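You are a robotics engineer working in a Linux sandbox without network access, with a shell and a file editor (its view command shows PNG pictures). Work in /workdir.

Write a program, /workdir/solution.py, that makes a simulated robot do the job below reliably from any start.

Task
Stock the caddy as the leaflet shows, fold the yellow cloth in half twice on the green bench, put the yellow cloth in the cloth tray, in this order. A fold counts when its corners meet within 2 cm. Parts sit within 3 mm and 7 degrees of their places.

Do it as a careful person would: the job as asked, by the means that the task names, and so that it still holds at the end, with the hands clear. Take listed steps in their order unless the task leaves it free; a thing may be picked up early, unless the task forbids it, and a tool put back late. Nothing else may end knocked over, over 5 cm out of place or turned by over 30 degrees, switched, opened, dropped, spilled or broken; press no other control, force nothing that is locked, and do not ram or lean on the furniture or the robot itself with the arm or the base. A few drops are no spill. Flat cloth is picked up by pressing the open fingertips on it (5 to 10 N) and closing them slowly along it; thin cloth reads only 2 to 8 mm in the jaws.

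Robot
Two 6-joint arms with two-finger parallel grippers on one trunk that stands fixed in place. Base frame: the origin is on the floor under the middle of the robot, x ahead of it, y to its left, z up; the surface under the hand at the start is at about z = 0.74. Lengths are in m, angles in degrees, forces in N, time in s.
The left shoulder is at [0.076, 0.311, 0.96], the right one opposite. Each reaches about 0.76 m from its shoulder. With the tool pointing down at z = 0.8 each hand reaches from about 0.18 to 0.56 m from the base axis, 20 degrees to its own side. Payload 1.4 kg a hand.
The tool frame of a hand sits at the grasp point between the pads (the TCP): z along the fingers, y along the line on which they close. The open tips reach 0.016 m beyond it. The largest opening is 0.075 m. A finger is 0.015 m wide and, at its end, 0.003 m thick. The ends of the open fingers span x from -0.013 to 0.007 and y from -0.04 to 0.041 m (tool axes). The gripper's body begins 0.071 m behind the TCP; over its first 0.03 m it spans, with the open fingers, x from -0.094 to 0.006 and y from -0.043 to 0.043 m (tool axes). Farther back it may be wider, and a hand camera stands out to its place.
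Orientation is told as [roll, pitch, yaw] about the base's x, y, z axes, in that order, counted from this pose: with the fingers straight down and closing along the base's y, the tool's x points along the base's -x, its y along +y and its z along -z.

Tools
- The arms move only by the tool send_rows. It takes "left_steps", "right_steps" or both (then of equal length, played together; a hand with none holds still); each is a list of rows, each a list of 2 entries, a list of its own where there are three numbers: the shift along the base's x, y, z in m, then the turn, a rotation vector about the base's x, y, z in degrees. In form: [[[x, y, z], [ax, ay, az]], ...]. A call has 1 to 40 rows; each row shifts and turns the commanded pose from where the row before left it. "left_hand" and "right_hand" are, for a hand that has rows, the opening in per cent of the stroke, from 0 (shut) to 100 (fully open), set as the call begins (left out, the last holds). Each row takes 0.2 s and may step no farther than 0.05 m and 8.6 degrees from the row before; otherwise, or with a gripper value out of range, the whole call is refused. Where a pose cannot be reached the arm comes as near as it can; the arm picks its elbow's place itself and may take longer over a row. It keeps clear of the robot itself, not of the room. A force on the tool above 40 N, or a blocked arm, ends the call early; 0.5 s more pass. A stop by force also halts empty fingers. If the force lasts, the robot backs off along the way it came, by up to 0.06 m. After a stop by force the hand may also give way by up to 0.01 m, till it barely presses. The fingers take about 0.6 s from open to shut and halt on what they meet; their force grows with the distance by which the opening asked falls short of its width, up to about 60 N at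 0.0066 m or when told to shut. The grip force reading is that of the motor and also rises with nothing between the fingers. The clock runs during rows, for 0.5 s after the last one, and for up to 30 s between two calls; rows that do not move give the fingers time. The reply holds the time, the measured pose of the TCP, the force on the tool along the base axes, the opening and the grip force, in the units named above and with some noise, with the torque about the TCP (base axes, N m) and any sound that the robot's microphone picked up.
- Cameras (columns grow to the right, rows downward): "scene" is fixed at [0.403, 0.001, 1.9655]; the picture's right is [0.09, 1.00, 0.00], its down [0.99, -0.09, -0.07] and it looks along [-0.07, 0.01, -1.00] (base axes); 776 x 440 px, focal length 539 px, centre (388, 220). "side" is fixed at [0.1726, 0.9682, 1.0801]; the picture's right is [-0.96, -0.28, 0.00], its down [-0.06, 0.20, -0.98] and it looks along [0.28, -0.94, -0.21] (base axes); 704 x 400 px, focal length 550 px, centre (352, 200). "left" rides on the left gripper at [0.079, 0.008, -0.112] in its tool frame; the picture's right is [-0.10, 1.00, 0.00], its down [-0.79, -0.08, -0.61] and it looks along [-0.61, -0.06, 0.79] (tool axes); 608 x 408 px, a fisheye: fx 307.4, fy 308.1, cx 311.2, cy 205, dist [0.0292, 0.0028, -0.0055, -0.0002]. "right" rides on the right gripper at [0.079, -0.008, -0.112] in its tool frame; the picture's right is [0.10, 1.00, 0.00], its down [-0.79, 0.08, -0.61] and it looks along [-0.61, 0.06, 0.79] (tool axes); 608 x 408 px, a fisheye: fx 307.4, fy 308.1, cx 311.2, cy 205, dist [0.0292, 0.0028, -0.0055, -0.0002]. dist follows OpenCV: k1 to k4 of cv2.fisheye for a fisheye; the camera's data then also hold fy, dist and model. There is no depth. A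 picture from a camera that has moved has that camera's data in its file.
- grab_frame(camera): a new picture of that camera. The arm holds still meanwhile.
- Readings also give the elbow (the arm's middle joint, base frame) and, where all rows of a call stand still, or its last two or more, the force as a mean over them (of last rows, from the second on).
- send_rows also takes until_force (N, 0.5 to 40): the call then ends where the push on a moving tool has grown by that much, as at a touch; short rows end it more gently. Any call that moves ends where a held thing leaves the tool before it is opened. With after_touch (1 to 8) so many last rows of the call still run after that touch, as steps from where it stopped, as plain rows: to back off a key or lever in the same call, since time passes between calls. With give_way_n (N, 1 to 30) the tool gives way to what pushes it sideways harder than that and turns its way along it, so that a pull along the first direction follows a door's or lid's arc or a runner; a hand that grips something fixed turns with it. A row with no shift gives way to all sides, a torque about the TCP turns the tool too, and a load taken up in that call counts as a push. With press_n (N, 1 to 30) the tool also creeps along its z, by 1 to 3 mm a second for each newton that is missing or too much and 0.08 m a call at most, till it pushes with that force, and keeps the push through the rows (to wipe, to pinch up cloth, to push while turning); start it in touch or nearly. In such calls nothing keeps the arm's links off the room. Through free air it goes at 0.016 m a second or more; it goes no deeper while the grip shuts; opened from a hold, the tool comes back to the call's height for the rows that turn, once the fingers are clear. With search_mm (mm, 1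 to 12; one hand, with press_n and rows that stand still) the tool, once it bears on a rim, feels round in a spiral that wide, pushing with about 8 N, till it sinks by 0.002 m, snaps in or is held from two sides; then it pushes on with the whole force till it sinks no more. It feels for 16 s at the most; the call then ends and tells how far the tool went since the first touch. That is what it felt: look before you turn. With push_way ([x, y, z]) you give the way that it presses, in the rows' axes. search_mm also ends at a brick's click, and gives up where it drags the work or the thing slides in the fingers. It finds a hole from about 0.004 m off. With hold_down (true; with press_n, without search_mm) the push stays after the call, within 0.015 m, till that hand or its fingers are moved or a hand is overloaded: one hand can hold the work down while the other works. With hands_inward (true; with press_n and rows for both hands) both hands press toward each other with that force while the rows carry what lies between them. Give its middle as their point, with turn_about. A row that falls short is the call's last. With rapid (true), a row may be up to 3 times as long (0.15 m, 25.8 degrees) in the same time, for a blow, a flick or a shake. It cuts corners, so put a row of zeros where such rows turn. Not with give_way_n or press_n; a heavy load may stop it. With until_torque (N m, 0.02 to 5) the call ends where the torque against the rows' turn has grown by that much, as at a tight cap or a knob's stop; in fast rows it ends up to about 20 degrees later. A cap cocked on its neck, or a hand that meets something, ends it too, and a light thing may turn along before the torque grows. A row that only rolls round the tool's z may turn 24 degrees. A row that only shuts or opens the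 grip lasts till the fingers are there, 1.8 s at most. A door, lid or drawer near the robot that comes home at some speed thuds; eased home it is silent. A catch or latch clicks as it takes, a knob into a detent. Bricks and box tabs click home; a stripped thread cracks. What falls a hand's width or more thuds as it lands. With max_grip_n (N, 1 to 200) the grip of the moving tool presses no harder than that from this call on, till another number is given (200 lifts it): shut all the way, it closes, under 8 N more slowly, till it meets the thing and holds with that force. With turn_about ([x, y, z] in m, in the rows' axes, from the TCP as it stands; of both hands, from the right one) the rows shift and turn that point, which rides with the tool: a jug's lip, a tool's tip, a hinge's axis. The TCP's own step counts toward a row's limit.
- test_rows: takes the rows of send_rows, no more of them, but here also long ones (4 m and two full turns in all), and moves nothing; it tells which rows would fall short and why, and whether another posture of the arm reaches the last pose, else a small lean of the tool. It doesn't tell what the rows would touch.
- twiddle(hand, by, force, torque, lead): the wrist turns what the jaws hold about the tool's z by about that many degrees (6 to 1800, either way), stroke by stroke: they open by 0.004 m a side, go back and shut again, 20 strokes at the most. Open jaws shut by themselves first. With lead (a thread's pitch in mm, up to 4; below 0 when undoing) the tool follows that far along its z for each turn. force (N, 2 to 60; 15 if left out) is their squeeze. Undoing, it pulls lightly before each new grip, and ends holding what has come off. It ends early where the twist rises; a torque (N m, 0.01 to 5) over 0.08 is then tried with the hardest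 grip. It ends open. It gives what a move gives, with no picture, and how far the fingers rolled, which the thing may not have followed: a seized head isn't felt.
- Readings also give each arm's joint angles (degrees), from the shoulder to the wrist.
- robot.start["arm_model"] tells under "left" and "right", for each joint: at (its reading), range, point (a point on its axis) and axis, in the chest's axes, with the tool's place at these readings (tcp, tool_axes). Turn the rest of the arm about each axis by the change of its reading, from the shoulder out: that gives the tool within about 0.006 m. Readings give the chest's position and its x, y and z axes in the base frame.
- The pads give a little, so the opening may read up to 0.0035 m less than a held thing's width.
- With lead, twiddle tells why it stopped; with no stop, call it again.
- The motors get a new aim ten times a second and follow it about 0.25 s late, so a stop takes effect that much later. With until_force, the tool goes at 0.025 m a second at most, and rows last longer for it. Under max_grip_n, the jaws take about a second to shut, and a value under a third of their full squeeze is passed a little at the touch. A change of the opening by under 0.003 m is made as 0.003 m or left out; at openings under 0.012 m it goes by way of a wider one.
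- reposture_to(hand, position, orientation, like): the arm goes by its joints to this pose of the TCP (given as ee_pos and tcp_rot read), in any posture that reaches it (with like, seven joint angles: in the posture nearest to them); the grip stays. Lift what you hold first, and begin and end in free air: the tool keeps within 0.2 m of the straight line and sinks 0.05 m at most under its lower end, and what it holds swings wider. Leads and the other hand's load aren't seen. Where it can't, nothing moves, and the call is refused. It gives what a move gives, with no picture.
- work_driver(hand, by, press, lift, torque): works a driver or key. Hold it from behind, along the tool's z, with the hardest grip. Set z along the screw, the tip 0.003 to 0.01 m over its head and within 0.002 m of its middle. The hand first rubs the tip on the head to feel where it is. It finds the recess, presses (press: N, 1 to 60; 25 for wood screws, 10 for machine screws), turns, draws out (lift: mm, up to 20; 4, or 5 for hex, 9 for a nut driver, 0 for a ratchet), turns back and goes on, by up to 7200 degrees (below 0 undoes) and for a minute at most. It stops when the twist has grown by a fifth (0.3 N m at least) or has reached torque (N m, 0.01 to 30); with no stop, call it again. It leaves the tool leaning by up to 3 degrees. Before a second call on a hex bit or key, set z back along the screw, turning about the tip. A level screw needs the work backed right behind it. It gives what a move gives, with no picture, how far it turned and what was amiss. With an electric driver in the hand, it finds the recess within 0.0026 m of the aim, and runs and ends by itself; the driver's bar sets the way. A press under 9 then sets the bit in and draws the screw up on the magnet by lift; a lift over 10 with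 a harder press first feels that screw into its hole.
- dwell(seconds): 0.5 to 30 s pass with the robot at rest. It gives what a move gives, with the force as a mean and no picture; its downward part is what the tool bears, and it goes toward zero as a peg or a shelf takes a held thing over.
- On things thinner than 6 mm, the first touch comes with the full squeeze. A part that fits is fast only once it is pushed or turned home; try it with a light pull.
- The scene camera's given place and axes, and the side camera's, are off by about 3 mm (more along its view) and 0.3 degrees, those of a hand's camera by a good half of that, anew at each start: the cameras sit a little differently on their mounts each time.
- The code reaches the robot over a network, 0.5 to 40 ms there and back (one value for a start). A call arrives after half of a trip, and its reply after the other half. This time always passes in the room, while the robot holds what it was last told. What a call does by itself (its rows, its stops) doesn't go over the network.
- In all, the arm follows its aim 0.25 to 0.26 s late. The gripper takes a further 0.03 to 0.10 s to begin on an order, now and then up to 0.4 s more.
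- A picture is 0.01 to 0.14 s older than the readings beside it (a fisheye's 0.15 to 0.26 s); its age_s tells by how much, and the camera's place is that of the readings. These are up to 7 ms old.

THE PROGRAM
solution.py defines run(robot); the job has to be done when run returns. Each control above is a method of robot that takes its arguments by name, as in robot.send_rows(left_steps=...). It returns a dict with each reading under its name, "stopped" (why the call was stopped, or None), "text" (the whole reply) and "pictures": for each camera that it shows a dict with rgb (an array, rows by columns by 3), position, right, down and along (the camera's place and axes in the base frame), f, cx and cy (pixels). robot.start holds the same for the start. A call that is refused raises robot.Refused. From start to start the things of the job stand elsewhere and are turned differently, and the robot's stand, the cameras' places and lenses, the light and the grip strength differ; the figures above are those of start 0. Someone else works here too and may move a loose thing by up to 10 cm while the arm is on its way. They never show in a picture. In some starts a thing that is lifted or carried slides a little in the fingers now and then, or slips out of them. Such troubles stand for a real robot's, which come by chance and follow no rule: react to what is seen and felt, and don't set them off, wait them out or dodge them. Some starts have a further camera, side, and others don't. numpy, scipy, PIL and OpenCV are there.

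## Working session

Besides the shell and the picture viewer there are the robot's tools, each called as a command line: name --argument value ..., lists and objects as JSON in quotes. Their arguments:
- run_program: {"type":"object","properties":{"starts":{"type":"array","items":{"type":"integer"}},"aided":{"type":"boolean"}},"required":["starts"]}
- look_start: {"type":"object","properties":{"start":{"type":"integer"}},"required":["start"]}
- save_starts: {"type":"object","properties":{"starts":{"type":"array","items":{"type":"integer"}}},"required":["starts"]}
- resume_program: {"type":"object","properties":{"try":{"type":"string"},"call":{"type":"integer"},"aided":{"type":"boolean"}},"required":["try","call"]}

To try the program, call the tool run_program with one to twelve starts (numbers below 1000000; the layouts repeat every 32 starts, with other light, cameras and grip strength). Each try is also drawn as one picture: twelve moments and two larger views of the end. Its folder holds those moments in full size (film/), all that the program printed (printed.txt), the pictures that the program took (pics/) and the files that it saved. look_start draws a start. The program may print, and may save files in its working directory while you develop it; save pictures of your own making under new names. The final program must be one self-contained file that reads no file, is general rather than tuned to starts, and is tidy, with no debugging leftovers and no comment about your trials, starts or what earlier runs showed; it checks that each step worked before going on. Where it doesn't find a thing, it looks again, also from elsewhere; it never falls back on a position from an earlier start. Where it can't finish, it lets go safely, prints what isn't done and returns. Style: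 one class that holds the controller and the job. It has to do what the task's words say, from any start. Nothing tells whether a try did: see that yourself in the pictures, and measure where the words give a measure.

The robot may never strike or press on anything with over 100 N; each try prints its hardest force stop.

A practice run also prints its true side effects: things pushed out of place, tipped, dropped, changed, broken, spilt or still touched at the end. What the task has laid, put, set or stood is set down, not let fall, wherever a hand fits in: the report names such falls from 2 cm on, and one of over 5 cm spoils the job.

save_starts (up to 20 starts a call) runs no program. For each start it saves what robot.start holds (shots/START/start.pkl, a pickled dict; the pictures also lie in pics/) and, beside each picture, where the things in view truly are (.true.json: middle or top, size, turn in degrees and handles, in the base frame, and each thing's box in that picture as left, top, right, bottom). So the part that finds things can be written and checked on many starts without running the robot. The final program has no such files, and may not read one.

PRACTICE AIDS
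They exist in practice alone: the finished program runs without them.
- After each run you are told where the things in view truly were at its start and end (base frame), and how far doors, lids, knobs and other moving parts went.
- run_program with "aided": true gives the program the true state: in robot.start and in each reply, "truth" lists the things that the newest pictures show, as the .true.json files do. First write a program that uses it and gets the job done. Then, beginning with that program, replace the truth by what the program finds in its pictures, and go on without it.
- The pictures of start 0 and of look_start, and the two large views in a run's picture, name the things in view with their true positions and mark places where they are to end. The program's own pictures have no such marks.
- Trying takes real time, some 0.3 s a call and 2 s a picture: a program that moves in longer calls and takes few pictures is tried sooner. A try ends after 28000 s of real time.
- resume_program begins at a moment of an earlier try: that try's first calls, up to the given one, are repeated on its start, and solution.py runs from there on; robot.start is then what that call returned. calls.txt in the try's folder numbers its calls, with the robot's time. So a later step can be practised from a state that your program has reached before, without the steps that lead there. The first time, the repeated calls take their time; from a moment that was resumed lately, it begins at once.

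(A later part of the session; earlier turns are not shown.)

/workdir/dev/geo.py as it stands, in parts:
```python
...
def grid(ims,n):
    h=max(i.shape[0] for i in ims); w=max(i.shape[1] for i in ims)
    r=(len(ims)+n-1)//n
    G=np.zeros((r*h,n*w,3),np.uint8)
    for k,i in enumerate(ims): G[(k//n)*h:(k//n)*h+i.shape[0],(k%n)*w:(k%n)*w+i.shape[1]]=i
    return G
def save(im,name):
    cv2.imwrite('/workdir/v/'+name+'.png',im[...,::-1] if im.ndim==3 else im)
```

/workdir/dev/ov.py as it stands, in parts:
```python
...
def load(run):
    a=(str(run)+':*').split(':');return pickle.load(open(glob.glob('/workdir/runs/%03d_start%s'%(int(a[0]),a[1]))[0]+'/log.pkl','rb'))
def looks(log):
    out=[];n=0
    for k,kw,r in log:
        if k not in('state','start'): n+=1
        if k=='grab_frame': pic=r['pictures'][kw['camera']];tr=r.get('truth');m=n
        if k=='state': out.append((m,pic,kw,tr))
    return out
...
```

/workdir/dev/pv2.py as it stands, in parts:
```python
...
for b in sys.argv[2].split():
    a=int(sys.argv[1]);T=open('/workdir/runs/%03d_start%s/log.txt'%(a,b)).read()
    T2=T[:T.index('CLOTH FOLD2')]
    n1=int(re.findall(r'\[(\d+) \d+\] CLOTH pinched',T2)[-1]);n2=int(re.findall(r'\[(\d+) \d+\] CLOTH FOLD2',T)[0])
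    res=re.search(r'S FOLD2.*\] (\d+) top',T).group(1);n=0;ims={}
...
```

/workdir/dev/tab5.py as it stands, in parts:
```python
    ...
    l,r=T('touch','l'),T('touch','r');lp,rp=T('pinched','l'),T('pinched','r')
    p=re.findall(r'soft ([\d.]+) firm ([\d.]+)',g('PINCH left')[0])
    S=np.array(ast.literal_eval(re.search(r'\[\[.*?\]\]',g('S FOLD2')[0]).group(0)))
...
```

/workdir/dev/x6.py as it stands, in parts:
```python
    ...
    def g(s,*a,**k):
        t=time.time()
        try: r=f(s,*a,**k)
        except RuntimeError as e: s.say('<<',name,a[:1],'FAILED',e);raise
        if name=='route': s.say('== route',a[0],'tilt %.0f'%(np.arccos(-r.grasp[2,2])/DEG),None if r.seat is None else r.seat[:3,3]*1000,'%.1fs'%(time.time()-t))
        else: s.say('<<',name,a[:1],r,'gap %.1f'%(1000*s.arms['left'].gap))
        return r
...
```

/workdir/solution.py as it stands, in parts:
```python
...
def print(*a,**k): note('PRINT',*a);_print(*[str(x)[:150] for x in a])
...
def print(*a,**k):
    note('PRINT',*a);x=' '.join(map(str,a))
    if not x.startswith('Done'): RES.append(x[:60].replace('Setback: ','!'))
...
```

View /workdir/v/a.png

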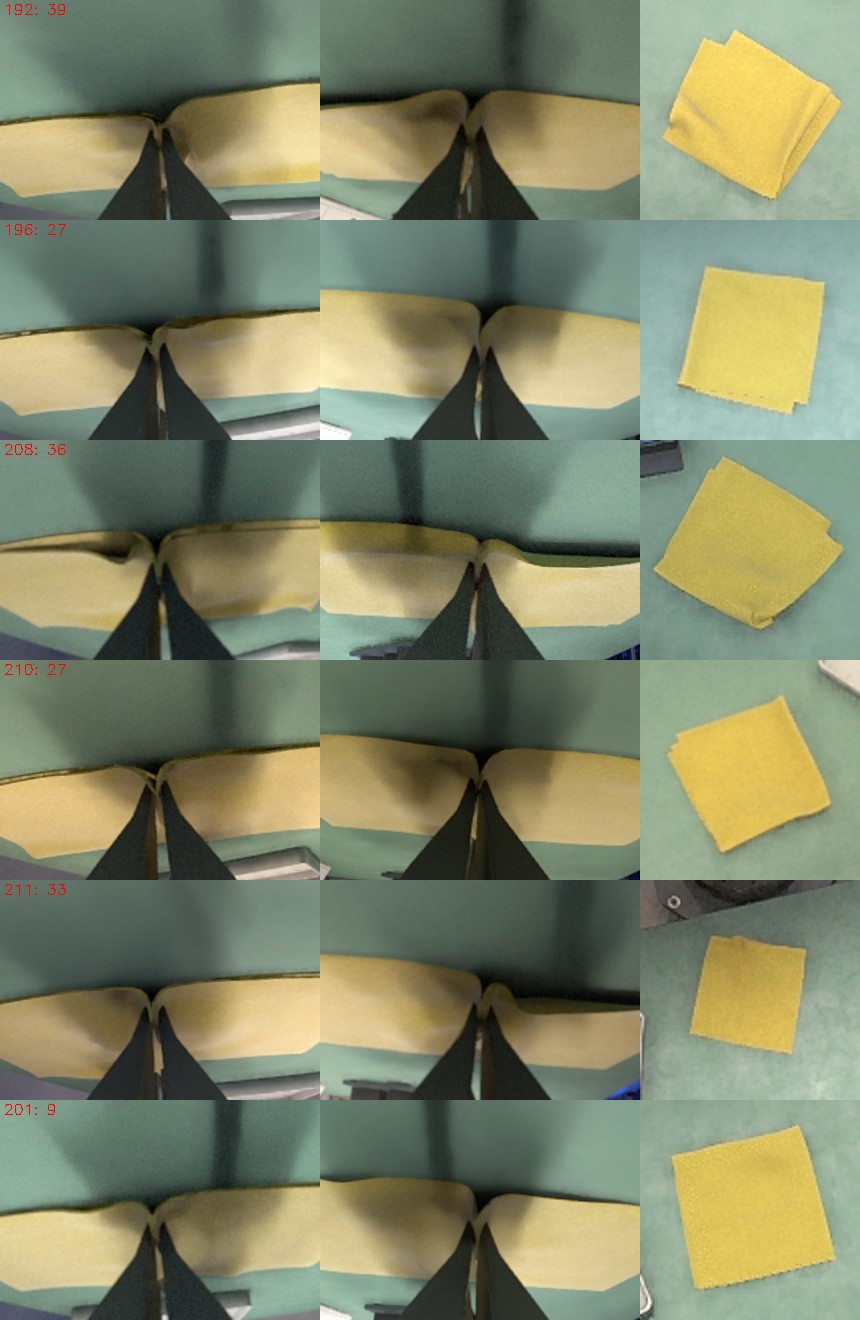

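```bash
cd /workdir/dev; python tab4.py 35 36 37 38 42 2>&1 | cut -c1-130; grep -h "^VAR" ../runs/037_*/log.txt | sort | uniq -c; grep -n "^P = " -A4 c_core_37.txt | cut -c1-250
```

```text
 35   3 t b  13  13 t  13  14 | p b  12  13 t  12  14 | g 3.4 2.7 | in   8   4 out   4   8 | 13 34
 35  35 t b  13  15 t  13  15 | p b  13  26 t  11  24 | g 3.2 2.3 | in  -8  -2 out -10   6 | 12 
 35  67 t b  17  15 t  16  16 | p b  13  18 t  12  19 | g 2.4 1.9 | in   9   2 out   2  -1 | 15 
 35  99 t b  10  14 t   9  14 | p b  13  18 t  23  18 | g 2.7 4.8 | in   0  -1 out   1   7 | 11 
 35  39 t b  13  14 t  13  14 | p b  11  22 t  11  21 | g 3.1 3.4 | in   7   1 out   6   8 | 11 
 35  10 t b  12  16 t  12  16 | p b  13  20 t  14  19 | g 3.5 2.8 | in  -3  -1 out   0   8 | 9 44
 35  42 t b  13  13 t  14  13 | p b  17  14 t  18  15 | g 2.9 3.8 | in   0   1 out  -1   5 | 12 57
 35  19 t b  18  16 t  19  16 | p b  13  22 t  13  35 | g 2.9 2.4 | in -10   3 out -39 -29 | 65 159
 35  51 t b  15  11 t  15  11 | p b  14  18 t  14  16 | g 2.5 2.5 | in  13  25 out   3  20 | 29 20
 35  29 t b  17  20 t  17  24 | p b  18  17 t  19  21 | g 3.6 4.8 | in   0   2 out   2  10 | 18 63
 35  61 t b  16  12 t  17  13 | p b  14  11 t  15  15 | g 2.5 1.8 | in  28  19 out  10   9 | 37 
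 36   3 t b  13   2 t  12   3 | p b  13   2 t  17  10 | g 1.9 2.1 | in  36  49 out   2  -1 | 99 103 105 106
 36  35 t b  13  15 t  12  14 | p b   7  12 t   8  19 | g 2.0 2.6 | in   7  36 out -12  -1 | 95 100 102 101
 36  67 t b  13  13 t  13  13 | p b  12  13 t  14  17 | g 2.6 2.6 | in  30  11 out  16   5 | 32 34 142
 36  99 t b  11  15 t  12  15 | p b  10  23 t  10  23 | g 4.2 2.7 | in   4   3 out  -1   2 | 10 9 9 40
 36  39 t b  15  12 t  15  12 | p b  16  15 t  14  15 | g 3.4 5.2 | in -14   2 out -16   4 | 16 16 11
 36   7 t b  14  13 t  15  14 | p b  16  18 t  16  18 | g 3.0 3.0 | in   8   8 out   2   8 | 16 16 33
 36  10 t b  15  12 t  16  13 | p b  17  18 t  25  19 | g 3.8 2.4 | in   6   3 out   6  12 | 18 20 113
 36  42 t b  14  14 t  13  14 | p b  21  17 t  41  16 | g 3.4 3.0 | in   2   3 out   8  15 | 22 22 135
 36  19 t b  17  15 t  15  15 | p b  20  15 t  21  14 | g 2.6 3.7 | in   4   5 out   2   6 | 13 13
 36  51 t b  15  15 t  14  15 | p b  15  17 t  15  17 | g 2.1 2.7 | in   3   3 out  -3   0 | 14 14 14 14
 36  29 t b  15  12 t  15  13 | p b  12  23 t  12  22 | g 3.2 2.8 | in   1   1 out  -1   4 | 9 9 10
 36  61 t b  16  15 t  14  15 | p b  19  15 t  17  16 | g 2.5 2.5 | in   5   4 out  -4  -1 | 13 14 42
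 37 131 t b  10  10 t  10  11 | p b  11  16 t  13  18 | g 2.1 3.5 | in   7   2 out   6  11 | 116 116 115
 37 163 t b   9   9 t   9   9 | p b   9  16 t  10  16 | g 3.2 2.9 | in   2   0 out  -2   6 | 8 7 19
 37   3 t b   8  12 t   9  12 | p b   9  16 t  10  16 | g 4.0 2.1 | in   6   2 out   1   2 | 12 13 20
 37  35 t b   8  11 t   8  12 | p b   8  12 t  11  20 | g 2.9 2.6 | in  10   6 out  -2   0 | 16 16 19
 37  67 t b  10   9 t  10   9 | p b   2  10 t   8  20 | g 1.9 3.6 | in  -7  77 out   5   4 | 112 114 114
 37  99 t b  10   8 t   9   8 | p b  10  17 t   9  18 | g 3.0 2.7 | in   6   4 out   0   3 | 11 11 18
 37  39 t b  10  10 t  10  11 | p b  15  19 t  15  19 | g 2.3 2.9 | in  -2   1 out   1  11 | 12 11 13
 37  10 t b   6  12 t   6  13 | p b  11  18 t  11  19 | g 2.8 5.9 | in  -5  -1 out  -1   6 | 8 8 11
 37  42 t b   6   7 t   6   7 | p b   8  10 t  13  15 | g 2.0 2.7 | in -26  59 out   3   7 | 91 90 89
 37  19 t b  12   8 t  11   9 | p b  15  14 t  14  14 | g 3.2 3.6 | in   2   3 out   0   4 | 9 10 11
 37  51 t b  13   8 t  13   8 | p b  11  18 t  15  19 | g 2.3 2.9 | in  -4   2 out -21  -4 | 21 24 20
 37  61 t b  14   8 t  14   8 | p b  18  14 t  20  14 | g 2.5 2.2 | in   4   3 out   5  10 | 18 17 21
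C 38   2 t b  14  14 t  14  14 | p b  14  17 t  13  16 | g 3.3 5.1 | in  -3   4 out  -9   1 | 11 11 11
C 38   7 t b  14  14 t  14  15 | p b  16  16 t  16  17 | g 2.3 2.8 | in  -1   2 out  -6   2 | 10 10 13
C 38  10 t b  14  16 t  13  16 | p b  13  16 t  13  17 | g 3.2 5.3 | in  -1   3 out  -7   2 | 9 10 12
C 38  27 t b  16  16 t  16  16 | p b  15  14 t  14  15 | g 3.1 2.9 | in  -2   1 out  -2   7 | 15 14 18
E 38   5 t b  25  28 t  25  31 | p b  30  29 t  30  29 | g 3.0 3.6 | in  -5  30 out -38  -1 | 38 38 33
E 38  17 t b  25  24 t  25  26 | p b  28  32 t  28  27 | g 3.3 3.1 | in  56  12 out -10  10 | 66 66 57
E 38  29 t b  24  24 t  24  24 | p b  31  27 t  31  28 | g 3.6 4.0 | in   7  12 out  -9   0 | 19 20 24
E 38  31 t b  28  27 t  26  26 | p b  30  32 t  31  31 | g 4.0 3.6 | in   8   7 out   0  11 | 16 17 18 20
R 38   3 t b   7   5 t   8   4 | p b   8   4 t  16  10 | g 2.5 2.9 | in  15  14 out  14  17 | 60 56 59
R 38   8 t b  17  14 t  18  13 | p b  16  15 t  17  15 | g 3.8 2.9 | in   0   3 out  -2   8 | 14 15 14
R 38  13 t b  18  15 t  17  14 | p b  18  15 t  18  15 | g 3.7 2.5 | in  -1   3 out -20 -10 | 27 27 17
R 38  19 t b  13  17 t  12  19 | p b  15  21 t  14  21 | g 2.7 2.7 | in  19  15 out   7  13 | 24 24 27
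 42 192 t b  16  13 t  16  12 | p b  18  14 t  18  14 | g 2.0 2.6 | in  -3   1 out -28 -22 | 39 41 36
 42 193 t b  15  13 t  16  15 | p b  16  14 t  17  16 | g 1.9 3.8 | in   0  30 out -16  10 | 30 31 35
 42 196 t b  13  18 t  13  19 | p b  16  15 t  16  16 | g 2.0 2.7 | in  16  14 out   2   6 | 26 27 33
 42 198 t b  15  16 t  15  15 | p b  17  16 t  17  15 | g 2.8 2.8 | in  -3   2 out   1   8 | 10 10 9
 42 201 t b  15  16 t  15  16 | p b  22  14 t  23  14 | g 2.6 3.0 | in  -5  -1 out  -3   5 | 8 9 10
 42 203 t b  13  17 t  13  16 | p b  12  18 t  13  17 | g 3.1 3.7 | in  10   4 out   6  10 | 14 14 19
 42 204 t b   9  18 t   9  17 | p b  10  21 t  10  20 | g 3.4 3.1 | in   1   2 out  -3   6 | 9 8 16
 42 206 t b  17  15 t  17  14 | p b  22  14 t  24  14 | g 2.9 2.9 | in  -4  -1 out  -4   6 | 9 9 9
 42 207 t b  13  17 t  13  17 | p b  14  21 t  15  36 | g 3.7 2.2 | in   7   3 out -71  14 | 73 72 72 57
 42 208 t b  13  16 t  13  18 | p b  18  15 t  26  22 | g 2.6 2.2 | in  25   0 out  31  17 | 36 37 37 36 43
 42 210 t b  18  16 t  16  17 | p b  16  17 t  16  18 | g 4.0 2.3 | in  20  18 out   4   8 | 26 27 39
 42 211 t b  17  15 t  16  14 | p b  19  15 t  18  15 | g 4.0 2.9 | in -11   0 out -26  16 | 33 33 15
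      6 VAR {'tent': (0.016, 0.027), 'inset': ((0.014, 0.014), (0.018, 0.008))}
      6 VAR {'tent': (0.016, 0.027), 'inset': ((0.014, 0.014), (0.018, 0.024))}
19:P = dict(w=(0.046, 0.046), f=(10, 12), g=(5, 5, 15), firm=(200, 200), pull=(3.5, 3.5), stretch=(0.008, 0.006), tent=(0.016, 0.02), lift=(0.005, 0.007),
20-         low=0.008, hang=0.16, sweep=(0.08, 0.08, 0.06), roll=(45, 45), spot=-0.10, spread=(0.03, 0.03),
21-         inset=((0.014, 0.014), (0.018, 0.014)), tilts=(((15, 22, 30, 38),) * 2, ((35,), (35,))), slide=(6, 6, 6), rel=0.025,
22-         scoop=8, over=0.006, deep=0.034, roll3=(30, 15), rub=4, arm=0.105, past=0.016, high=0.05, span=0.06, tow=0.012)
23-STILL = [[0.0] * 3] * 2
```

```bash
cd /workdir/dev; for r in 017 019 020 021 022 023 027 028 029 030 032 033 034; do echo -n "$r: "; for d in ../runs/${r}_*; do echo -n "$(tail -1 $d/printed.txt | grep -oE '(FOLD[12]|F[12]) [0-9]+' | tr '\n' ' ' | sed 's/FOLD//g')| "; done; echo; done; cat t1_flip.txt | head -5; sed -n '/def pinch/,$p' e_cloth_flip.txt | head -120
```

```text
017: | | | | | | | | | | | | 
019: | | | | | | | | | | | | 
020: | | | | | | | | | | | | 
021: | | | | | | | | | | | | 
022: | | | | | | | | | | | | 
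023: | | | | | | | | | | | | 
027: | | | | | | | | | | | | 
028: | | | | | | | | | | | | 
029: | | | | | | | | | | | | 
030: | | | | | | | | | | | | 
032: | | | | | | | | | | | | 
033: | | | | | | | | | | | | 
034: | | | | | | | | | | | | 
from main import *;import geo,time,sys,main
np.set_printoptions(precision=0,suppress=True,linewidth=200)
class R: pass
class J(Job):
    def say(s,*a): s.out+=' '+' '.join(map(str,a))
    def pinch(self, holds, stage):
        def goals(height, opening=None):
            return {hand: shifted(self.held_frame(hold) @ self.astride(stage, opening) @ hold.grasp, height * UP) for hand, hold in holds.items()}

        self.grip(dict.fromkeys(holds, P["w"][stage]))
        self.travel(goals(0.11))
        for height in (0.05, 0.02, None):
            for hand in holds:
                self.look(hand)
                self.sight_cloth(roughness=(1, 2.5, 3.5)[stage] * MM)
            if height:
                self.move(goals(height), pace=0.02)
        push = (-P["f"][stage] * UP, TIP)
        self.move(goals(0), pace=0.006, push=push, settle=2)
        self.say("TOUCH", *[(apply(self.frame(hand), [TIP + (0, side * P["w"][stage] / 2, 0) for side in (-1, 1)])[:, 2] - TABLE) * 1000 for hand in holds])
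        self.grip(dict.fromkeys(holds, 0), force=P["g"][stage], rows=12 if P["g"][stage] < 8 else 6)
        soft = {hand: self.arms[hand].gap for hand in holds}
        self.grip(dict.fromkeys(holds, 0))
        self.say("PINCH", *["%s soft %.1f firm %.1f %s" % (hand, soft[hand] * 1000, self.arms[hand].gap * 1000, self.arms[hand].force) for hand in holds])
        self.cl("pinched", *holds)

    def fold_legs(self, hold, stage, corners=None):
        """The tool's poses over the top of a fold, down, onto the cloth, and along it to stroke the edge flat."""
        depth, low, roll = P["w"][stage] - P["gap"][stage] + P["d"][stage], P["low"][stage], hold.roll
        out, up, aside = P["sweep"][stage]
        stations = [(0.175, 0.145, 0), (0.165, 0.115, 0.2 * roll), (0.13, 0.1, 0.5 * roll), (depth + 0.045, 0.055, 0.8 * roll),
                    (depth + 0.012, low + 0.012, roll), (depth, low, roll), (depth - out, low + up, roll - P["unroll"])]
        slack, taut = P["stretch"][stage]
        legs = []
        for first, last, spread in ((stage, 2, (slack, slack)), (2, 3, (slack, slack)), (3, 5, (slack, taut)), (5, 6, (taut, taut + aside))):
            frames = self.course(self.partner_frame(hold, corners), *stations[first:last + 1])
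            legs.append([frame @ pose((0, hold.way * shift, 0)) @ ABOUT @ hold.laying
                         for frame, shift in zip(frames, np.linspace(*spread, len(frames)))])
        return legs

    def fold_strain(self, hand, hold, corners, drawn, stage, obstacles):
        legs = self.fold_legs(hold, stage, drawn)
        return self.course_strain(hand, [legs[3][0], legs[3][-1], self.held_frame(hold, corners) @ self.astride(stage) @ hold.grasp, legs[0][0]], obstacles)

    def fold(self, holds, stage, drawn=None):
        """Turns an edge over onto the opposite one, which is first drawn along to where the corners drawn lie."""
        self.pinch(holds, stage)
        tools = {}
        for hand, hold in holds.items():
            lift = self.course(self.held_frame(hold), (P["w"][stage] / 2 - P["gap"][stage] + 0.005, 0.018, 0), (0.045, 0.06, 0))
            lift, top = [frame @ hold.grasp for frame in lift], self.fold_legs(hold, stage, drawn)[0]
            tools[hand] = lift + [blend(lift[-1], top[0], k / 8) for k in range(1, 8)] + top
        self.carry(tools, pace=0.015)
        self.cl("lifted", *holds)
        self.place_cloth(self.corners() if drawn is None else drawn, 0.02, 0.008)
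        for leg in (1, 2):
            for hand, hold in holds.items():
                self.look(hand)
                self.sight_cloth([(hold.edge + 2) % 4, (hold.edge + 3) % 4], (1, 2.5)[stage] * MM)
            self.cl("apex")
            self.carry({hand: self.fold_legs(hold, stage)[leg][1:] for hand, hold in holds.items()}, pace=0.015)
            self.loosen("cloth", np.diag([3 * MM, 3 * MM, 0] * 4) ** 2)
        self.cl("laid", *holds)
        self.grip(dict.fromkeys(holds, P["rel"][stage]), rows=3)
        self.carry({hand: self.fold_legs(hold, stage)[3][1:] for hand, hold in holds.items()}, pace=0.012)
        self.rise(holds, 0.04)
        self.cl("swept", *holds)

    def fold_once(self):
        corners = self.survey_cloth()
        for hand in HANDS:
            for side in (0.25, -0.25):
                self.peer(hand, (corners[1] + corners[2] + corners.mean(0)) / 3, side)
                self.sight_cloth()
            self.park(hand)
        corners, cost, obstacles, best, ends = self.corners(), self.bench_cost(), self.obstacles(), Bag(strain=np.inf), []
        near = self.edge_frame(corners, 3, 3) @ pose((0, SHEET / 2, 0)) @ ABOUT
        for drag, aside, share in itertools.product(np.arange(0, 0.3, 0.02), np.arange(-0.08, 0.09, 0.02), (0, 0.5, 1)):
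            end = near @ pose((SHEET - drag, aside * min(drag / 0.15, 1), 0), rot_z(-share * min(drag / 0.15, 1) * bearing(near[:, 0])))
            ends.append((cost(end, (-0.17, 0.01), (-SHEET / 2, SHEET / 2)) + (norm(end[:2, 3] - (0.43, -0.07)) / 0.08) ** 2
                         + (bearing(end[:, 0]) / 0.25) ** 2 + (aside / 0.08) ** 2 + share ** 2 / 2, end))
        for strain, end in sorted(ends, key=lambda option: option[0])[:25]:
            drawn, holds = apply(end, SHEET * np.array([[-1, -0.5, 0], [0, -0.5, 0], [0, 0.5, 0], [-1, 0.5, 0]])), {}
            for hand, corner in zip(HANDS, (3, 0)):
                if strain < best.strain:
                    options = [self.edge_hold(3, corner, P["off"][0], 90, 2 + 330 * P["off"][0] + more, roll=P["roll"][0] - less)
                               for less in (0, 10) for more in (0, 6, 12)]
                    strains = [k / 2 + self.fold_strain(hand, hold, corners, drawn, 0, obstacles) for k, hold in enumerate(options)]
                    strain, holds[hand] = strain + min(strains), options[np.argmin(strains)]
            if strain < best.strain:
                best = Bag(strain=strain, drawn=drawn, holds=holds)
        if best.strain == np.inf:
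            raise RuntimeError("there is no room to fold the cloth")
        self.say("PLAN1 %.1f" % best.strain, best.drawn[1:3, :2].ravel() * 1000, [(round(np.arccos(-h.grasp[2, 2]) / DEG), h.roll) for h in best.holds.values()])
        self.fold(best.holds, 0, best.drawn)

    def fold_twice(self):
        corners, obstacles, best = self.survey_cloth(2.5 * MM), self.obstacles(), Bag(strain=np.inf)
        self.cl("FOLD1")
        for (edge, corner), hand, first, last, roll in itertools.product(((2, 2), (0, 1)), HANDS, (0, 10, 20), (0, 10, 20, 30, 40), (20, 10, 0, -10, -20)):
            hold = self.edge_hold(edge, corner, P["off"][1], -90, first)
            hold.laying, hold.roll = self.edge_hold(edge, corner, P["off"][1], -90, last).grasp, roll
            strain = (first / 15) ** 2 + ((last - first) / 15) ** 2 + ((roll - P["roll"][1]) / 20) ** 2 + 40 * (edge == 2) + (hand == "left")
            if strain < best.strain:
                strain += self.fold_strain(hand, hold, corners, corners, 1, obstacles)
            if strain < best.strain:
                best = Bag(strain=strain, hold=hold, hand=hand, tilt=(first, last, roll))
        if best.strain == np.inf:
            raise RuntimeError("there is no room to fold the cloth")
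        self.say("PLAN2 %.1f" % best.strain, best.hand, best.hold.edge, best.tilt)
        self.fold({best.hand: best.hold}, 1)

    def stow_cloth(self):
        corners, obstacles = self.survey_cloth(3.5 * MM), self.obstacles()
        self.cl("FOLD2")
        depth, best, high = P["w"][2] / 2 - P["gap"][2], Bag(strain=np.inf), P["high"]
        last = [(0.03, 0.035, 0), (0, P["low"][2], 0)]
        if high > 0.15:
            first, second = [(depth, 0.02, 0), (0.06, 0.11, 0), (0.12, high, 0)], [(0.145, high, 0), (0.145, 0.14, 0), (0.11, 0.095, 0), *last]
        else:
            first, second = [(depth, 0.02, 0), (depth, high, 0)], [(0.25, high, 0), (0.1, high, 0), *last]
        for quarter, tilt in itertools.product(range(4), (0, 10, 20, 30, 40)):
            hold = self.edge_hold(0, 1, norm(corners[1] - corners[0]) / 2, -90, tilt)
            start, tray = self.held_frame(hold), self.frame("tray") @ pose(4 * MM * UP, rot_z(quarter * np.pi / 2))
            end = tray @ pose((0.068, -hold.grasp[1, 3] + hold.grasp[1, :3] @ -TIP, 0))
```

```bash
cd /workdir/runs; for r in 016 017 019 020 021 022 023 027 028 029 030 032 033 034; do echo "$r: $(for d in ${r}_*; do python3 - "$d" <<'E'
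import sys,re,ast,numpy as np
T=open(sys.argv[1]+'/log.txt').read()
def C(t):
    m=re.search(r'CLOTH %s (\[\[.*?\]\])'%t,T);return None if not m else np.array(ast.literal_eval(m[1]),float)
o=''
c=C('FOLD1')
if c is not None: o+='%d'%max(np.linalg.norm(c[0]-c[3]),np.linalg.norm(c[1]-c[2]))
m=re.search(r'F1 (\[.*?\]) (\[.*?\])',T)
if m and not o: o+='%d'%max(np.linalg.norm(ast.literal_eval(x)) for x in m.groups())
c=C('FOLD2')
if c is not None: o+='/%d'%max(np.linalg.norm(a-b) for a in c for b in c)
print(o or '-',end=' ')
E
done)"; done; cat ../dev/queue.txt; diff <(grep -o "def [a-z_]*" 023_start10/solution.py | tail -45) <(grep -o "def [a-z_]*" 027_start10/solution.py | tail -45) | tr '\n' ' '
```

```text
016: 8/45 6/31 8/88 - 72/168 13/55 8/126 - - 7 
017: - - /123 - - - - - - - /28 /44 
019: 69/99 60/134 - 33/32 - 48/306 - 28/27 33/49 39/62 36/41 - 
020: 19/29 22 31/50 19/28 19/69 - 18/222 24/39 29 22/30 - 66/212 
021: - - - - - 11 - - - 293/293 23/112 - 
022: 23/194 28/299 - 21/46 17/213 16/70 22/210 12 15/243 - 17/223 22/185 
023: 67 24 35 17 33 21 15 9 15 17 15 58 
027: 62/65 256/157 30/50 17/286 16/170 14/23 27/48 50/384 18/28 22/59 263/367 44/107 
028: 26/69 26/35 25 26/60 7/90 51/89 28/72 20/70 10/31 12 24/64 29/38 
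029: 8/117 8/31 8/32 10/43 66/72 49/59 9/103 - - 15 5 9/46 
030: 34 4/29 5/13 3/15 24 22 2 6/15 4 3 - 6/13 
032: - 22/194 28/171 2/22 21/85 2 35 21 4/9 3/7 15/160 16/23 
033: 9/25 3/20 30/130 3/20 38/53 4/52 3/14 5/18 11/44 14/11 3/32 2/15 
034: 27/122 30/27 3 20/137 10/21 9/27 3/34 13/32 20/29 3/16 11/54 16/181 
dict.fromkeys(['23:7','23:10','23:3','23:19','23:26','23:51'],[
 dict(sp=dict()),
 dict(stretch=.01,rel=.012,sweep=((.045,-.002,.015),)),
 dict(sweep=(),sp=dict(ang=20)),
])
0a1,5 > def set_down > def insert > def lower > def stocked > def regain 21,22c26 < def release < def fold_stations --- > def fold_legs 25d28 < def at 42,44d44 < def experiment < def trial < def goal 
```

```bash
cd /workdir/dev; cat > pv3.py <<'E'
# python pv3.py hand "run:start ..." : zoomed pinched pictures of fold 2
from ov import *
import re
ims=[];hand=sys.argv[1]
for run in sys.argv[2].split():
    a,b=run.split(':');a=int(a);T=open('/workdir/runs/%03d_start%s/log.txt'%(a,b)).read()
    T2=T[:T.index('CLOTH FOLD2')]
    n1=int(re.findall(r'\[(\d+) \d+\] CLOTH pinched',T2)[-1]);g=re.findall(r'firm ([\d.]+)',re.findall('PINCH left.*',T2)[-1])
    S=np.array(eval(re.search(r'S FOLD2 (\[\[.*?\]\])',T).group(1)));n=0
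    for k,kw,r in load(run):
        if k not in('state','start'): n+=1
        if k=='grab_frame' and n in(n1-1,n1) and kw['camera']==hand:
            im=cv2.resize(r['pictures'][hand]['rgb'][115:205,234:394],(320,180),interpolation=cv2.INTER_CUBIC);im=np.ascontiguousarray((255*(im/255.)**.6).astype(np.uint8))
            cv2.putText(im,'%s g%s in%s out%s'%(run,g[hand=='right'],(S[1]-S[0])[:2],(S[2]-S[3])[:2]),(3,14),0,.42,(255,0,0),1);ims.append(im)
geo.save(geo.grid(ims,4),'a')
E
python pv3.py left "42:198 42:201 42:203 42:204 42:206 38:2 38:7 38:10 38:27 38:8 42:196 42:210 42:208 42:211 42:192 42:207 38:13 38:19 38:3 38:5 38:17 38:29 38:31"
```

```text
(no output)
```

View /workdir/v/a.png

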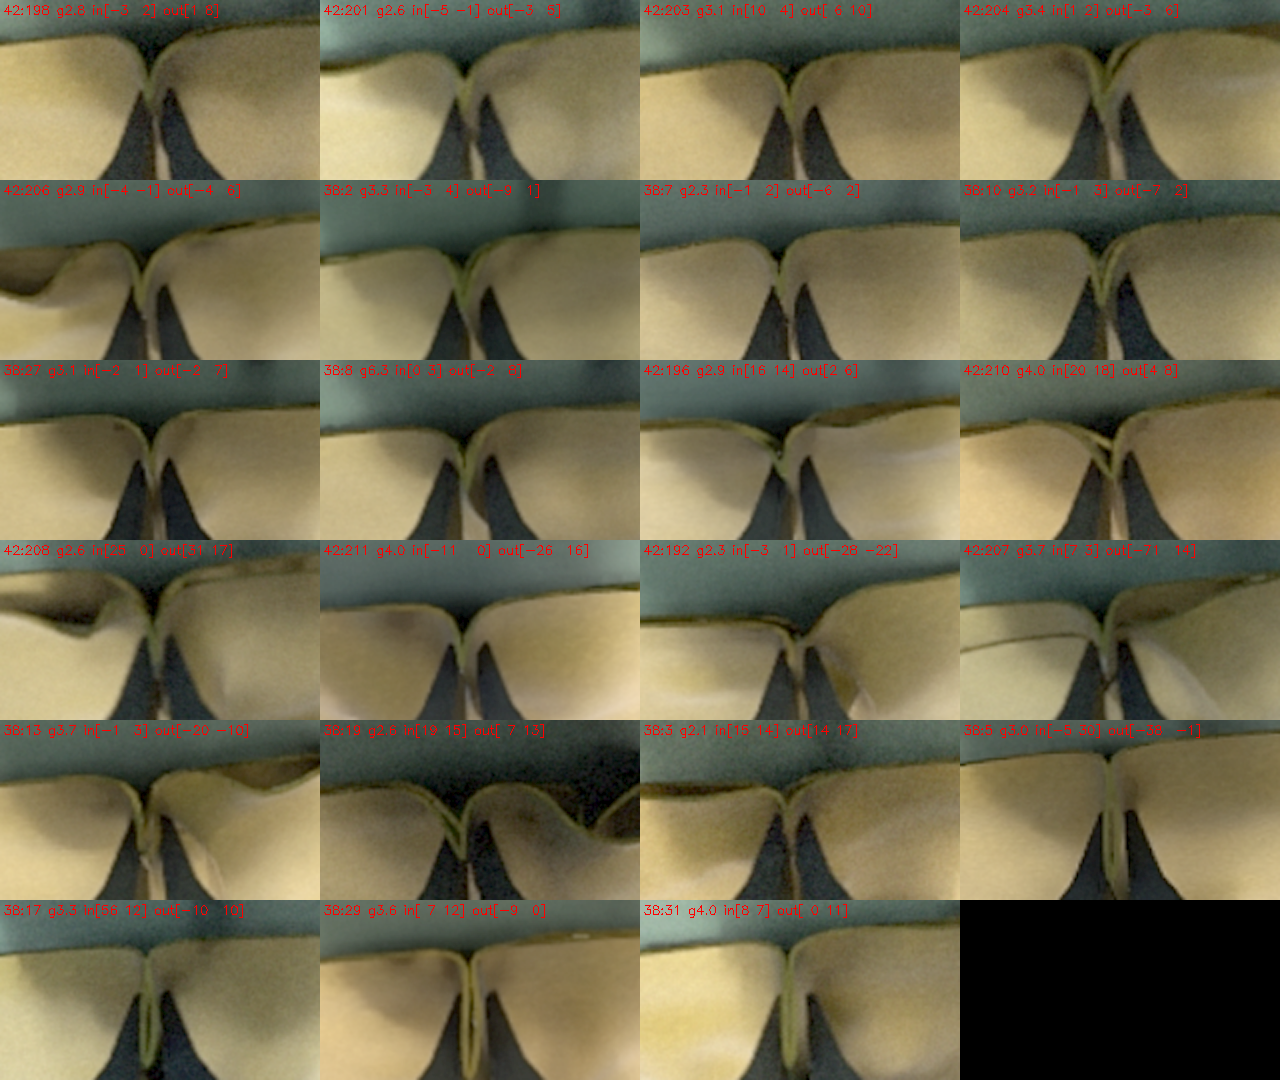

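```bash
cd /workdir/runs; grep -h "^VAR" 038_start{5,3}/log.txt; for s in 038_start5 038_start17 038_start29 038_start31 038_start2 042_start198 042_start201; do echo == $s $(grep "^F1" $s/log.txt | tail -1); awk '/PLAN /{n++} n>=2' $s/log.txt | awk '{print} /CLOTH FOLD2/{exit}' | grep -E "CLOTH (touch|pinched|lifted|laid|FOLD2)" | sed -E 's/, /,/g; s/CLOTH //; s/^\[[0-9 ]+\] //' | sed -E 's/ l \[.*top/ top/' | tail -5; done; cd ../dev; python pv3.py right "42:198 42:201 42:203 42:204 42:206 38:2 38:7 38:10 38:27 38:8 42:196 42:210 42:208 42:211 42:192 42:207 38:5 38:17 38:29 38:31"
```

```text
VAR {'name': 'E', 'w': (0.046, 0.075), 'tent': ((0.016, 0.016), (0.024, 0.028)), 'lift': ((0.005, 0.005), (0.007, 0.007)), 'drop': 'dro'}
VAR {'name': 'R', 'redo': 1, 'drop': 'tis'}
== 038_start5 F1 [1, 17, 0] [35, 16, 0]
touch [[330,13,741],[621,-50,741],[610,-14,741],[314,17,741]] top 0.759
pinched [[360,12,741],[595,-35,741],[583,-2,741],[344,16,741]] top 0.775
lifted [[585,15,785],[601,13,761],[621,40,783],[582,14,771]] top 0.92
laid [[509,7,742],[539,4,741],[527,40,741],[520,2,741]] top 0.773
FOLD2 [[510,7,742],[540,5,742],[530,40,741],[521,3,741]] top 0.765
== 038_start17 F1 [3, 17, 0] [58, -24, 0]
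touch [[289,36,741],[552,-21,741],[570,40,741],[272,38,741]] top 0.755
pinched [[319,41,741],[518,-26,741],[541,35,741],[302,44,741]] top 0.773
lifted [[575,35,790],[559,-12,774],[588,42,780],[566,38,774]] top 0.921
laid [[483,26,743],[489,-31,742],[507,34,742],[497,25,741]] top 0.772
FOLD2 [[484,26,743],[490,-31,742],[509,33,742],[499,24,741]] top 0.768
== 038_start29 F1 [-2, 3, -1] [-1, 3, -2]
touch [[325,46,741],[615,-28,741],[612,-28,743],[323,45,742]] top 0.75
pinched [[356,44,741],[587,-30,741],[583,-28,743],[354,43,742]] top 0.775
lifted [[607,-8,774],[609,-18,765],[613,-8,783],[597,-7,773]] top 0.921
laid [[533,8,743],[543,-3,745],[530,13,746],[528,4,741]] top 0.769
FOLD2 [[533,8,743],[542,-3,745],[530,13,746],[528,4,741]] top 0.76
== 038_start31 F1 [-2, 0, -2] [-3, 0, -2]
touch [[316,129,741],[606,60,741],[605,58,743],[316,127,743]] top 0.75
pinched [[346,124,741],[575,69,741],[575,66,743],[347,122,743]] top 0.777
lifted [[594,21,777],[603,13,775],[608,17,784],[589,19,780]] top 0.923
laid [[526,39,742],[531,29,745],[527,34,746],[515,37,741]] top 0.773
FOLD2 [[527,39,742],[532,29,745],[528,34,746],[517,37,741]] top 0.765
== 038_start2 F1 [-2, 2, -1] [0, 3, -2]
touch [[280,120,741],[577,97,741],[575,96,743],[279,118,742]] top 0.747
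pinched [[294,119,741],[560,102,741],[559,101,743],[292,118,742]] top 0.76
lifted [[592,58,762],[598,57,762],[601,62,772],[588,55,762]] top 0.911
laid [[538,61,743],[541,63,745],[533,70,746],[531,61,741]] top 0.761
FOLD2 [[538,60,743],[542,63,745],[534,69,746],[532,61,741]] top 0.758
== 042_start198 F1 [-1, 0, -2] [-3, -1, -2]
touch [[303,19,741],[593,-53,741],[592,-56,743],[303,18,743]] top 0.75
pinched [[323,27,741],[577,-49,741],[577,-53,743],[322,26,742]] top 0.761
lifted [[611,-21,759],[613,-20,765],[624,-23,768],[601,-18,763]] top 0.91
laid [[554,-11,743],[556,-8,745],[555,-10,746],[547,-7,741]] top 0.763
FOLD2 [[554,-11,743],[556,-9,745],[555,-11,746],[547,-8,741]] top 0.758
== 042_start201 F1 [0, 0, -2] [-3, 0, -2]
touch [[315,88,741],[606,22,741],[606,20,743],[315,88,743]] top 0.752
pinched [[338,92,741],[593,27,741],[593,25,743],[339,91,743]] top 0.759
lifted [[607,0,759],[612,4,766],[620,5,772],[600,3,762]] top 0.909
laid [[554,1,743],[555,5,745],[553,5,746],[546,4,741]] top 0.76
FOLD2 [[554,0,743],[555,4,745],[553,5,746],[547,4,741]] top 0.758
```

View /workdir/v/a.png

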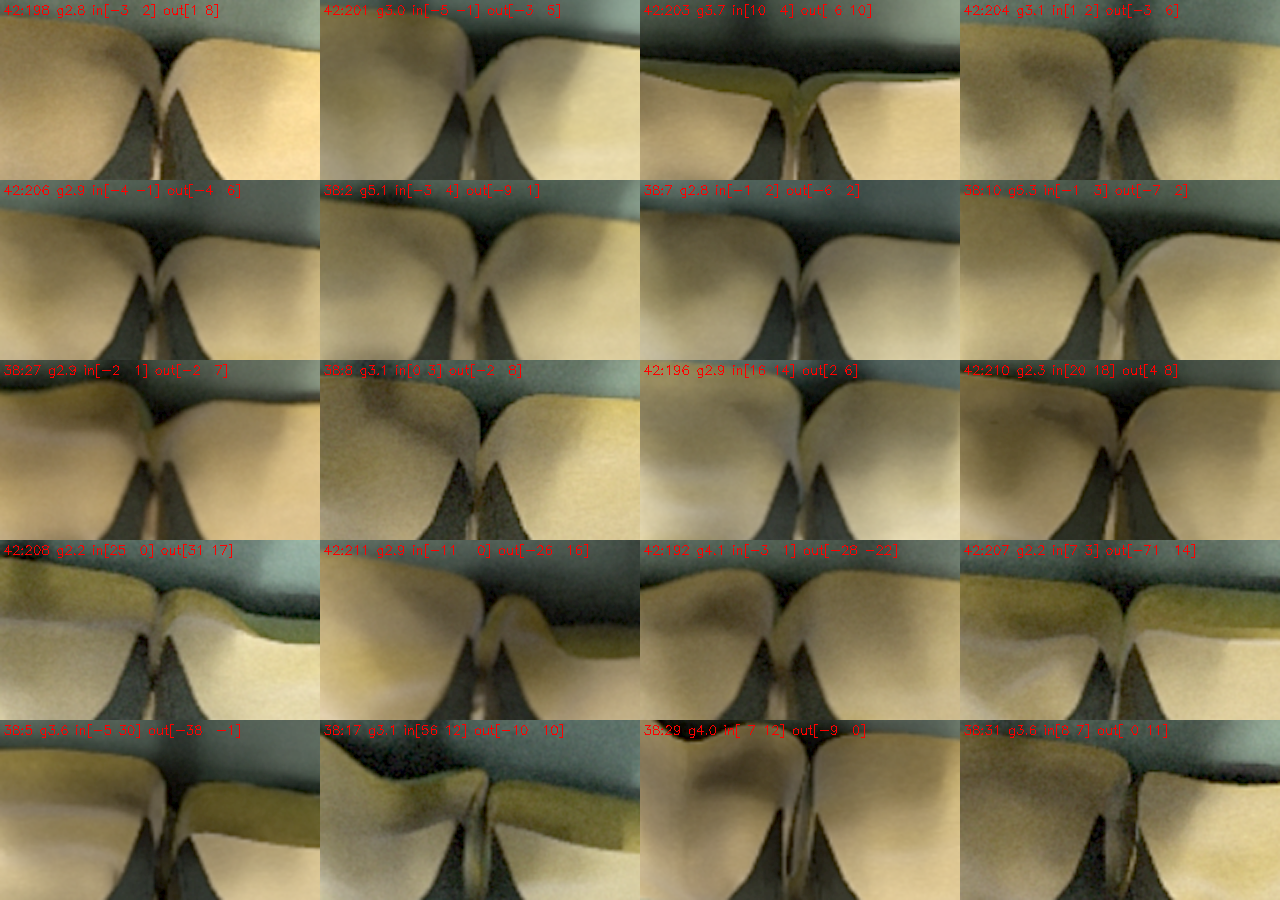

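```bash
cd /workdir/dev; cat replay.py; cd ../runs; for d in 036_* 037_* 038_* 042_*; do echo -n "${d/_start/:} $(grep -m1 '^F1' $d/log.txt | sed -E 's/F1 //; s/, -?[0-9]+\]/]/g; s/, /,/g') | "; done; echo; grep -h "look right" 042_start193/log.txt | head -8 | cut -c1-150
```

```text
# replays the caddy phase of a logged run through the present estimator
from ov import *
import main,time
np.set_printoptions(precision=1,suppress=True,linewidth=200)
TN={'tissue pack':'blue tissue pack','air blower':'red air blower','inspection torch':'purple inspection torch'}
class R:
    def grab_frame(s,camera): return s.last
class J(Job):
    def say(s,*a): s.said.append(' '.join(map(str,a)))
def replay(run,most=110,hi=9999):
    L=load(run);r=R();r.start=L[0][2];j=J(r);j.said=[];n=0;prev={};c=None;out=[];k_=0
    for k,kw,rep in L[1:]:
        if k!='state': n+=1
        if k=='grab_frame': r.last=rep;T={t['name']:t for t in rep.get('truth') or []};c=T.get('caddy',c)
        elif k!='state': j.note_reply(rep)
        else:
            if kw['camera']=='right' or k_>most or n>hi: break
            j.leaflet=kw['leaflet']
            for nm in [x for x in j.things if x not in kw['parents']]: del j.things[nm]
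            for nm,par in kw['parents'].items():
                F=kw['frames'][nm];old=j.things[nm].parent if nm in j.things else 0
                if par=='left':
                    if old!='left': j.attach(nm)
                elif par=='caddy':
                    if old!=par: j.enter(nm,par,j.socket(nm),resting_doubt(j.socket(nm),.7*MM,DEG))
                elif old!=par or norm((F-prev[nm])[:3,3])>.012: j.enter(nm,None,F,resting_doubt(F,8*MM,0 if KINDS[nm].round and F[2,2]>.9 else 4*DEG))
            for nm in j.children('left'):
                t=T.get(TN.get(nm,nm))
                if t and norm(apply(inv(j.socket(nm)),j.frame(nm)[:3,3]))<.027: j.things[nm].touched=True
            prev=kw['frames'];j.said=[];k_+=1;j.look(kw['camera'])
            for nm in j.children('left'):
                t=T.get(TN.get(nm,nm))
                if t is None or kw['camera']!='left': continue
                kd=ITEMS[nm];y=bearing(j.frame('caddy')[:,0]);Rz=rot_z(y+wrap(c['yaw']*DEG-y,np.pi/2))
                d=(np.array(t['centre'])-c['centre'])@Rz*1000-(*kd.socket,kd.height*500-6.5)
                def est(fc,fi): return apply(inv(fc@pose(np.r_[kd.socket,10.5]*MM))@fi,kd.height/2*UP)*1000-kd.height*500*UP,np.arccos(min(1,fi[2,2]))/DEG
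                e,a=est(j.frame('caddy'),j.frame(nm));e0,a0=est(prev['caddy'],prev[nm]);f=j.view.seen.get(nm)
                out.append(dict(run=run,n=n,name=nm[:3],d=d,err=e-d,old=e0-d,tip=a,tip0=a0,true=t['tilt'],q=f.quality if f else 0,said=j.said,cad='caddy' in j.view.seen))
    return out
def show(o): print(o['run'],o['n'],o['name'],'at',o['d'],'err',o['err'],'old',o['old'],'tip %.0f/%.0f/%d'%(o['tip'],o['tip0'],o['true']),'q%.2f'%o['q'],'' if o['cad'] else 'nocad',*o['said'][-1:])
if __name__=='__main__':
    from multiprocessing import Pool
    cv2.setNumThreads(1)
    P.update(eval('dict(%s)'%(sys.argv[3] if len(sys.argv)>3 else '')))
    with Pool(2) as p: O=sum(p.map(replay,sys.argv[2].split(','),1),[])
    pickle.dump(O,open('/tmp/rp_%s.pkl'%sys.argv[1],'wb'))
036:10 [1,0] [-4,0] | 036:19 [-2,3] [-3,2] | 036:29 [0,0] [-3,1] | 036:3 [-3,2] [0,3] | 036:35 [-4,3] [0,5] | 036:39 [-2,1] [-2,1] | 036:42 [-2,1] [-2,2] | 036:51 [0,1] [-2,1] | 036:61 [-3,1] [-3,1] | 036:67 [-4,2] [-2,2] | 036:7 [-2,1] [-3,1] | 036:99 [-2,2] [0,3] | 037:10 [1,-1] [-4,-1] | 037:131 [-3,2] [0,3] | 037:163 [-2,1] [0,3] | 037:19 [-3,1] [-4,1] | 037:3 [-3,2] [0,2] | 037:35 [-4,4] [0,5] | 037:39 [0,0] [-3,0] | 037:42 [-3,3] [-2,3] | 037:51 [-1,2] [-2,2] | 037:61 [-1,1] [-4,1] | 037:67 [-3,3] [-1,3] | 037:99 [-2,2] [-1,2] | 038:10 [0,1] [-1,1] | 038:13 [2,0] [-3,0] | 038:17 [1,16] [56,-8] | 038:19 [-2,1] [-4,2] | 038:2 [-1,1] [0,2] | 038:27 [0,-1] [-3,-1] | 038:29 [-1,2] [-2,3] | 038:3 [-2,2] [0,2] | 038:31 [-2,0] [-3,0] | 038:5 [2,16] [31,17] | 038:7 [1,0] [-2,1] | 038:8 [-2,1] [-2,2] | 042:192 [-3,1] [0,1] | 042:193 [-1,18] [32,19] | 042:196 [-3,3] [0,2] | 042:198 [0,-1] [-5,-2] | 042:201 [0,0] [-2,0] | 042:203 [-1,1] [-1,2] | 042:204 [-2,1] [-1,1] | 042:206 [1,-1] [-5,-1] | 042:207 [-33,16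] [-1,15] | 042:208 [-1,-5] [-9,-7] | 042:210 [-5,4] [-2,3] | 042:211 [3,-1] [-5,0] | 
[160 221] look right 2.1s 
[162 223] look right 1.6s 
[169 238] look right 2.2s 
[172 240] look right 1.9s 
[175 242] look right 1.6s 
[205 318] look right 1.8s 
[208 320] look right 1.7s 
[211 321] look right 1.6s 
```

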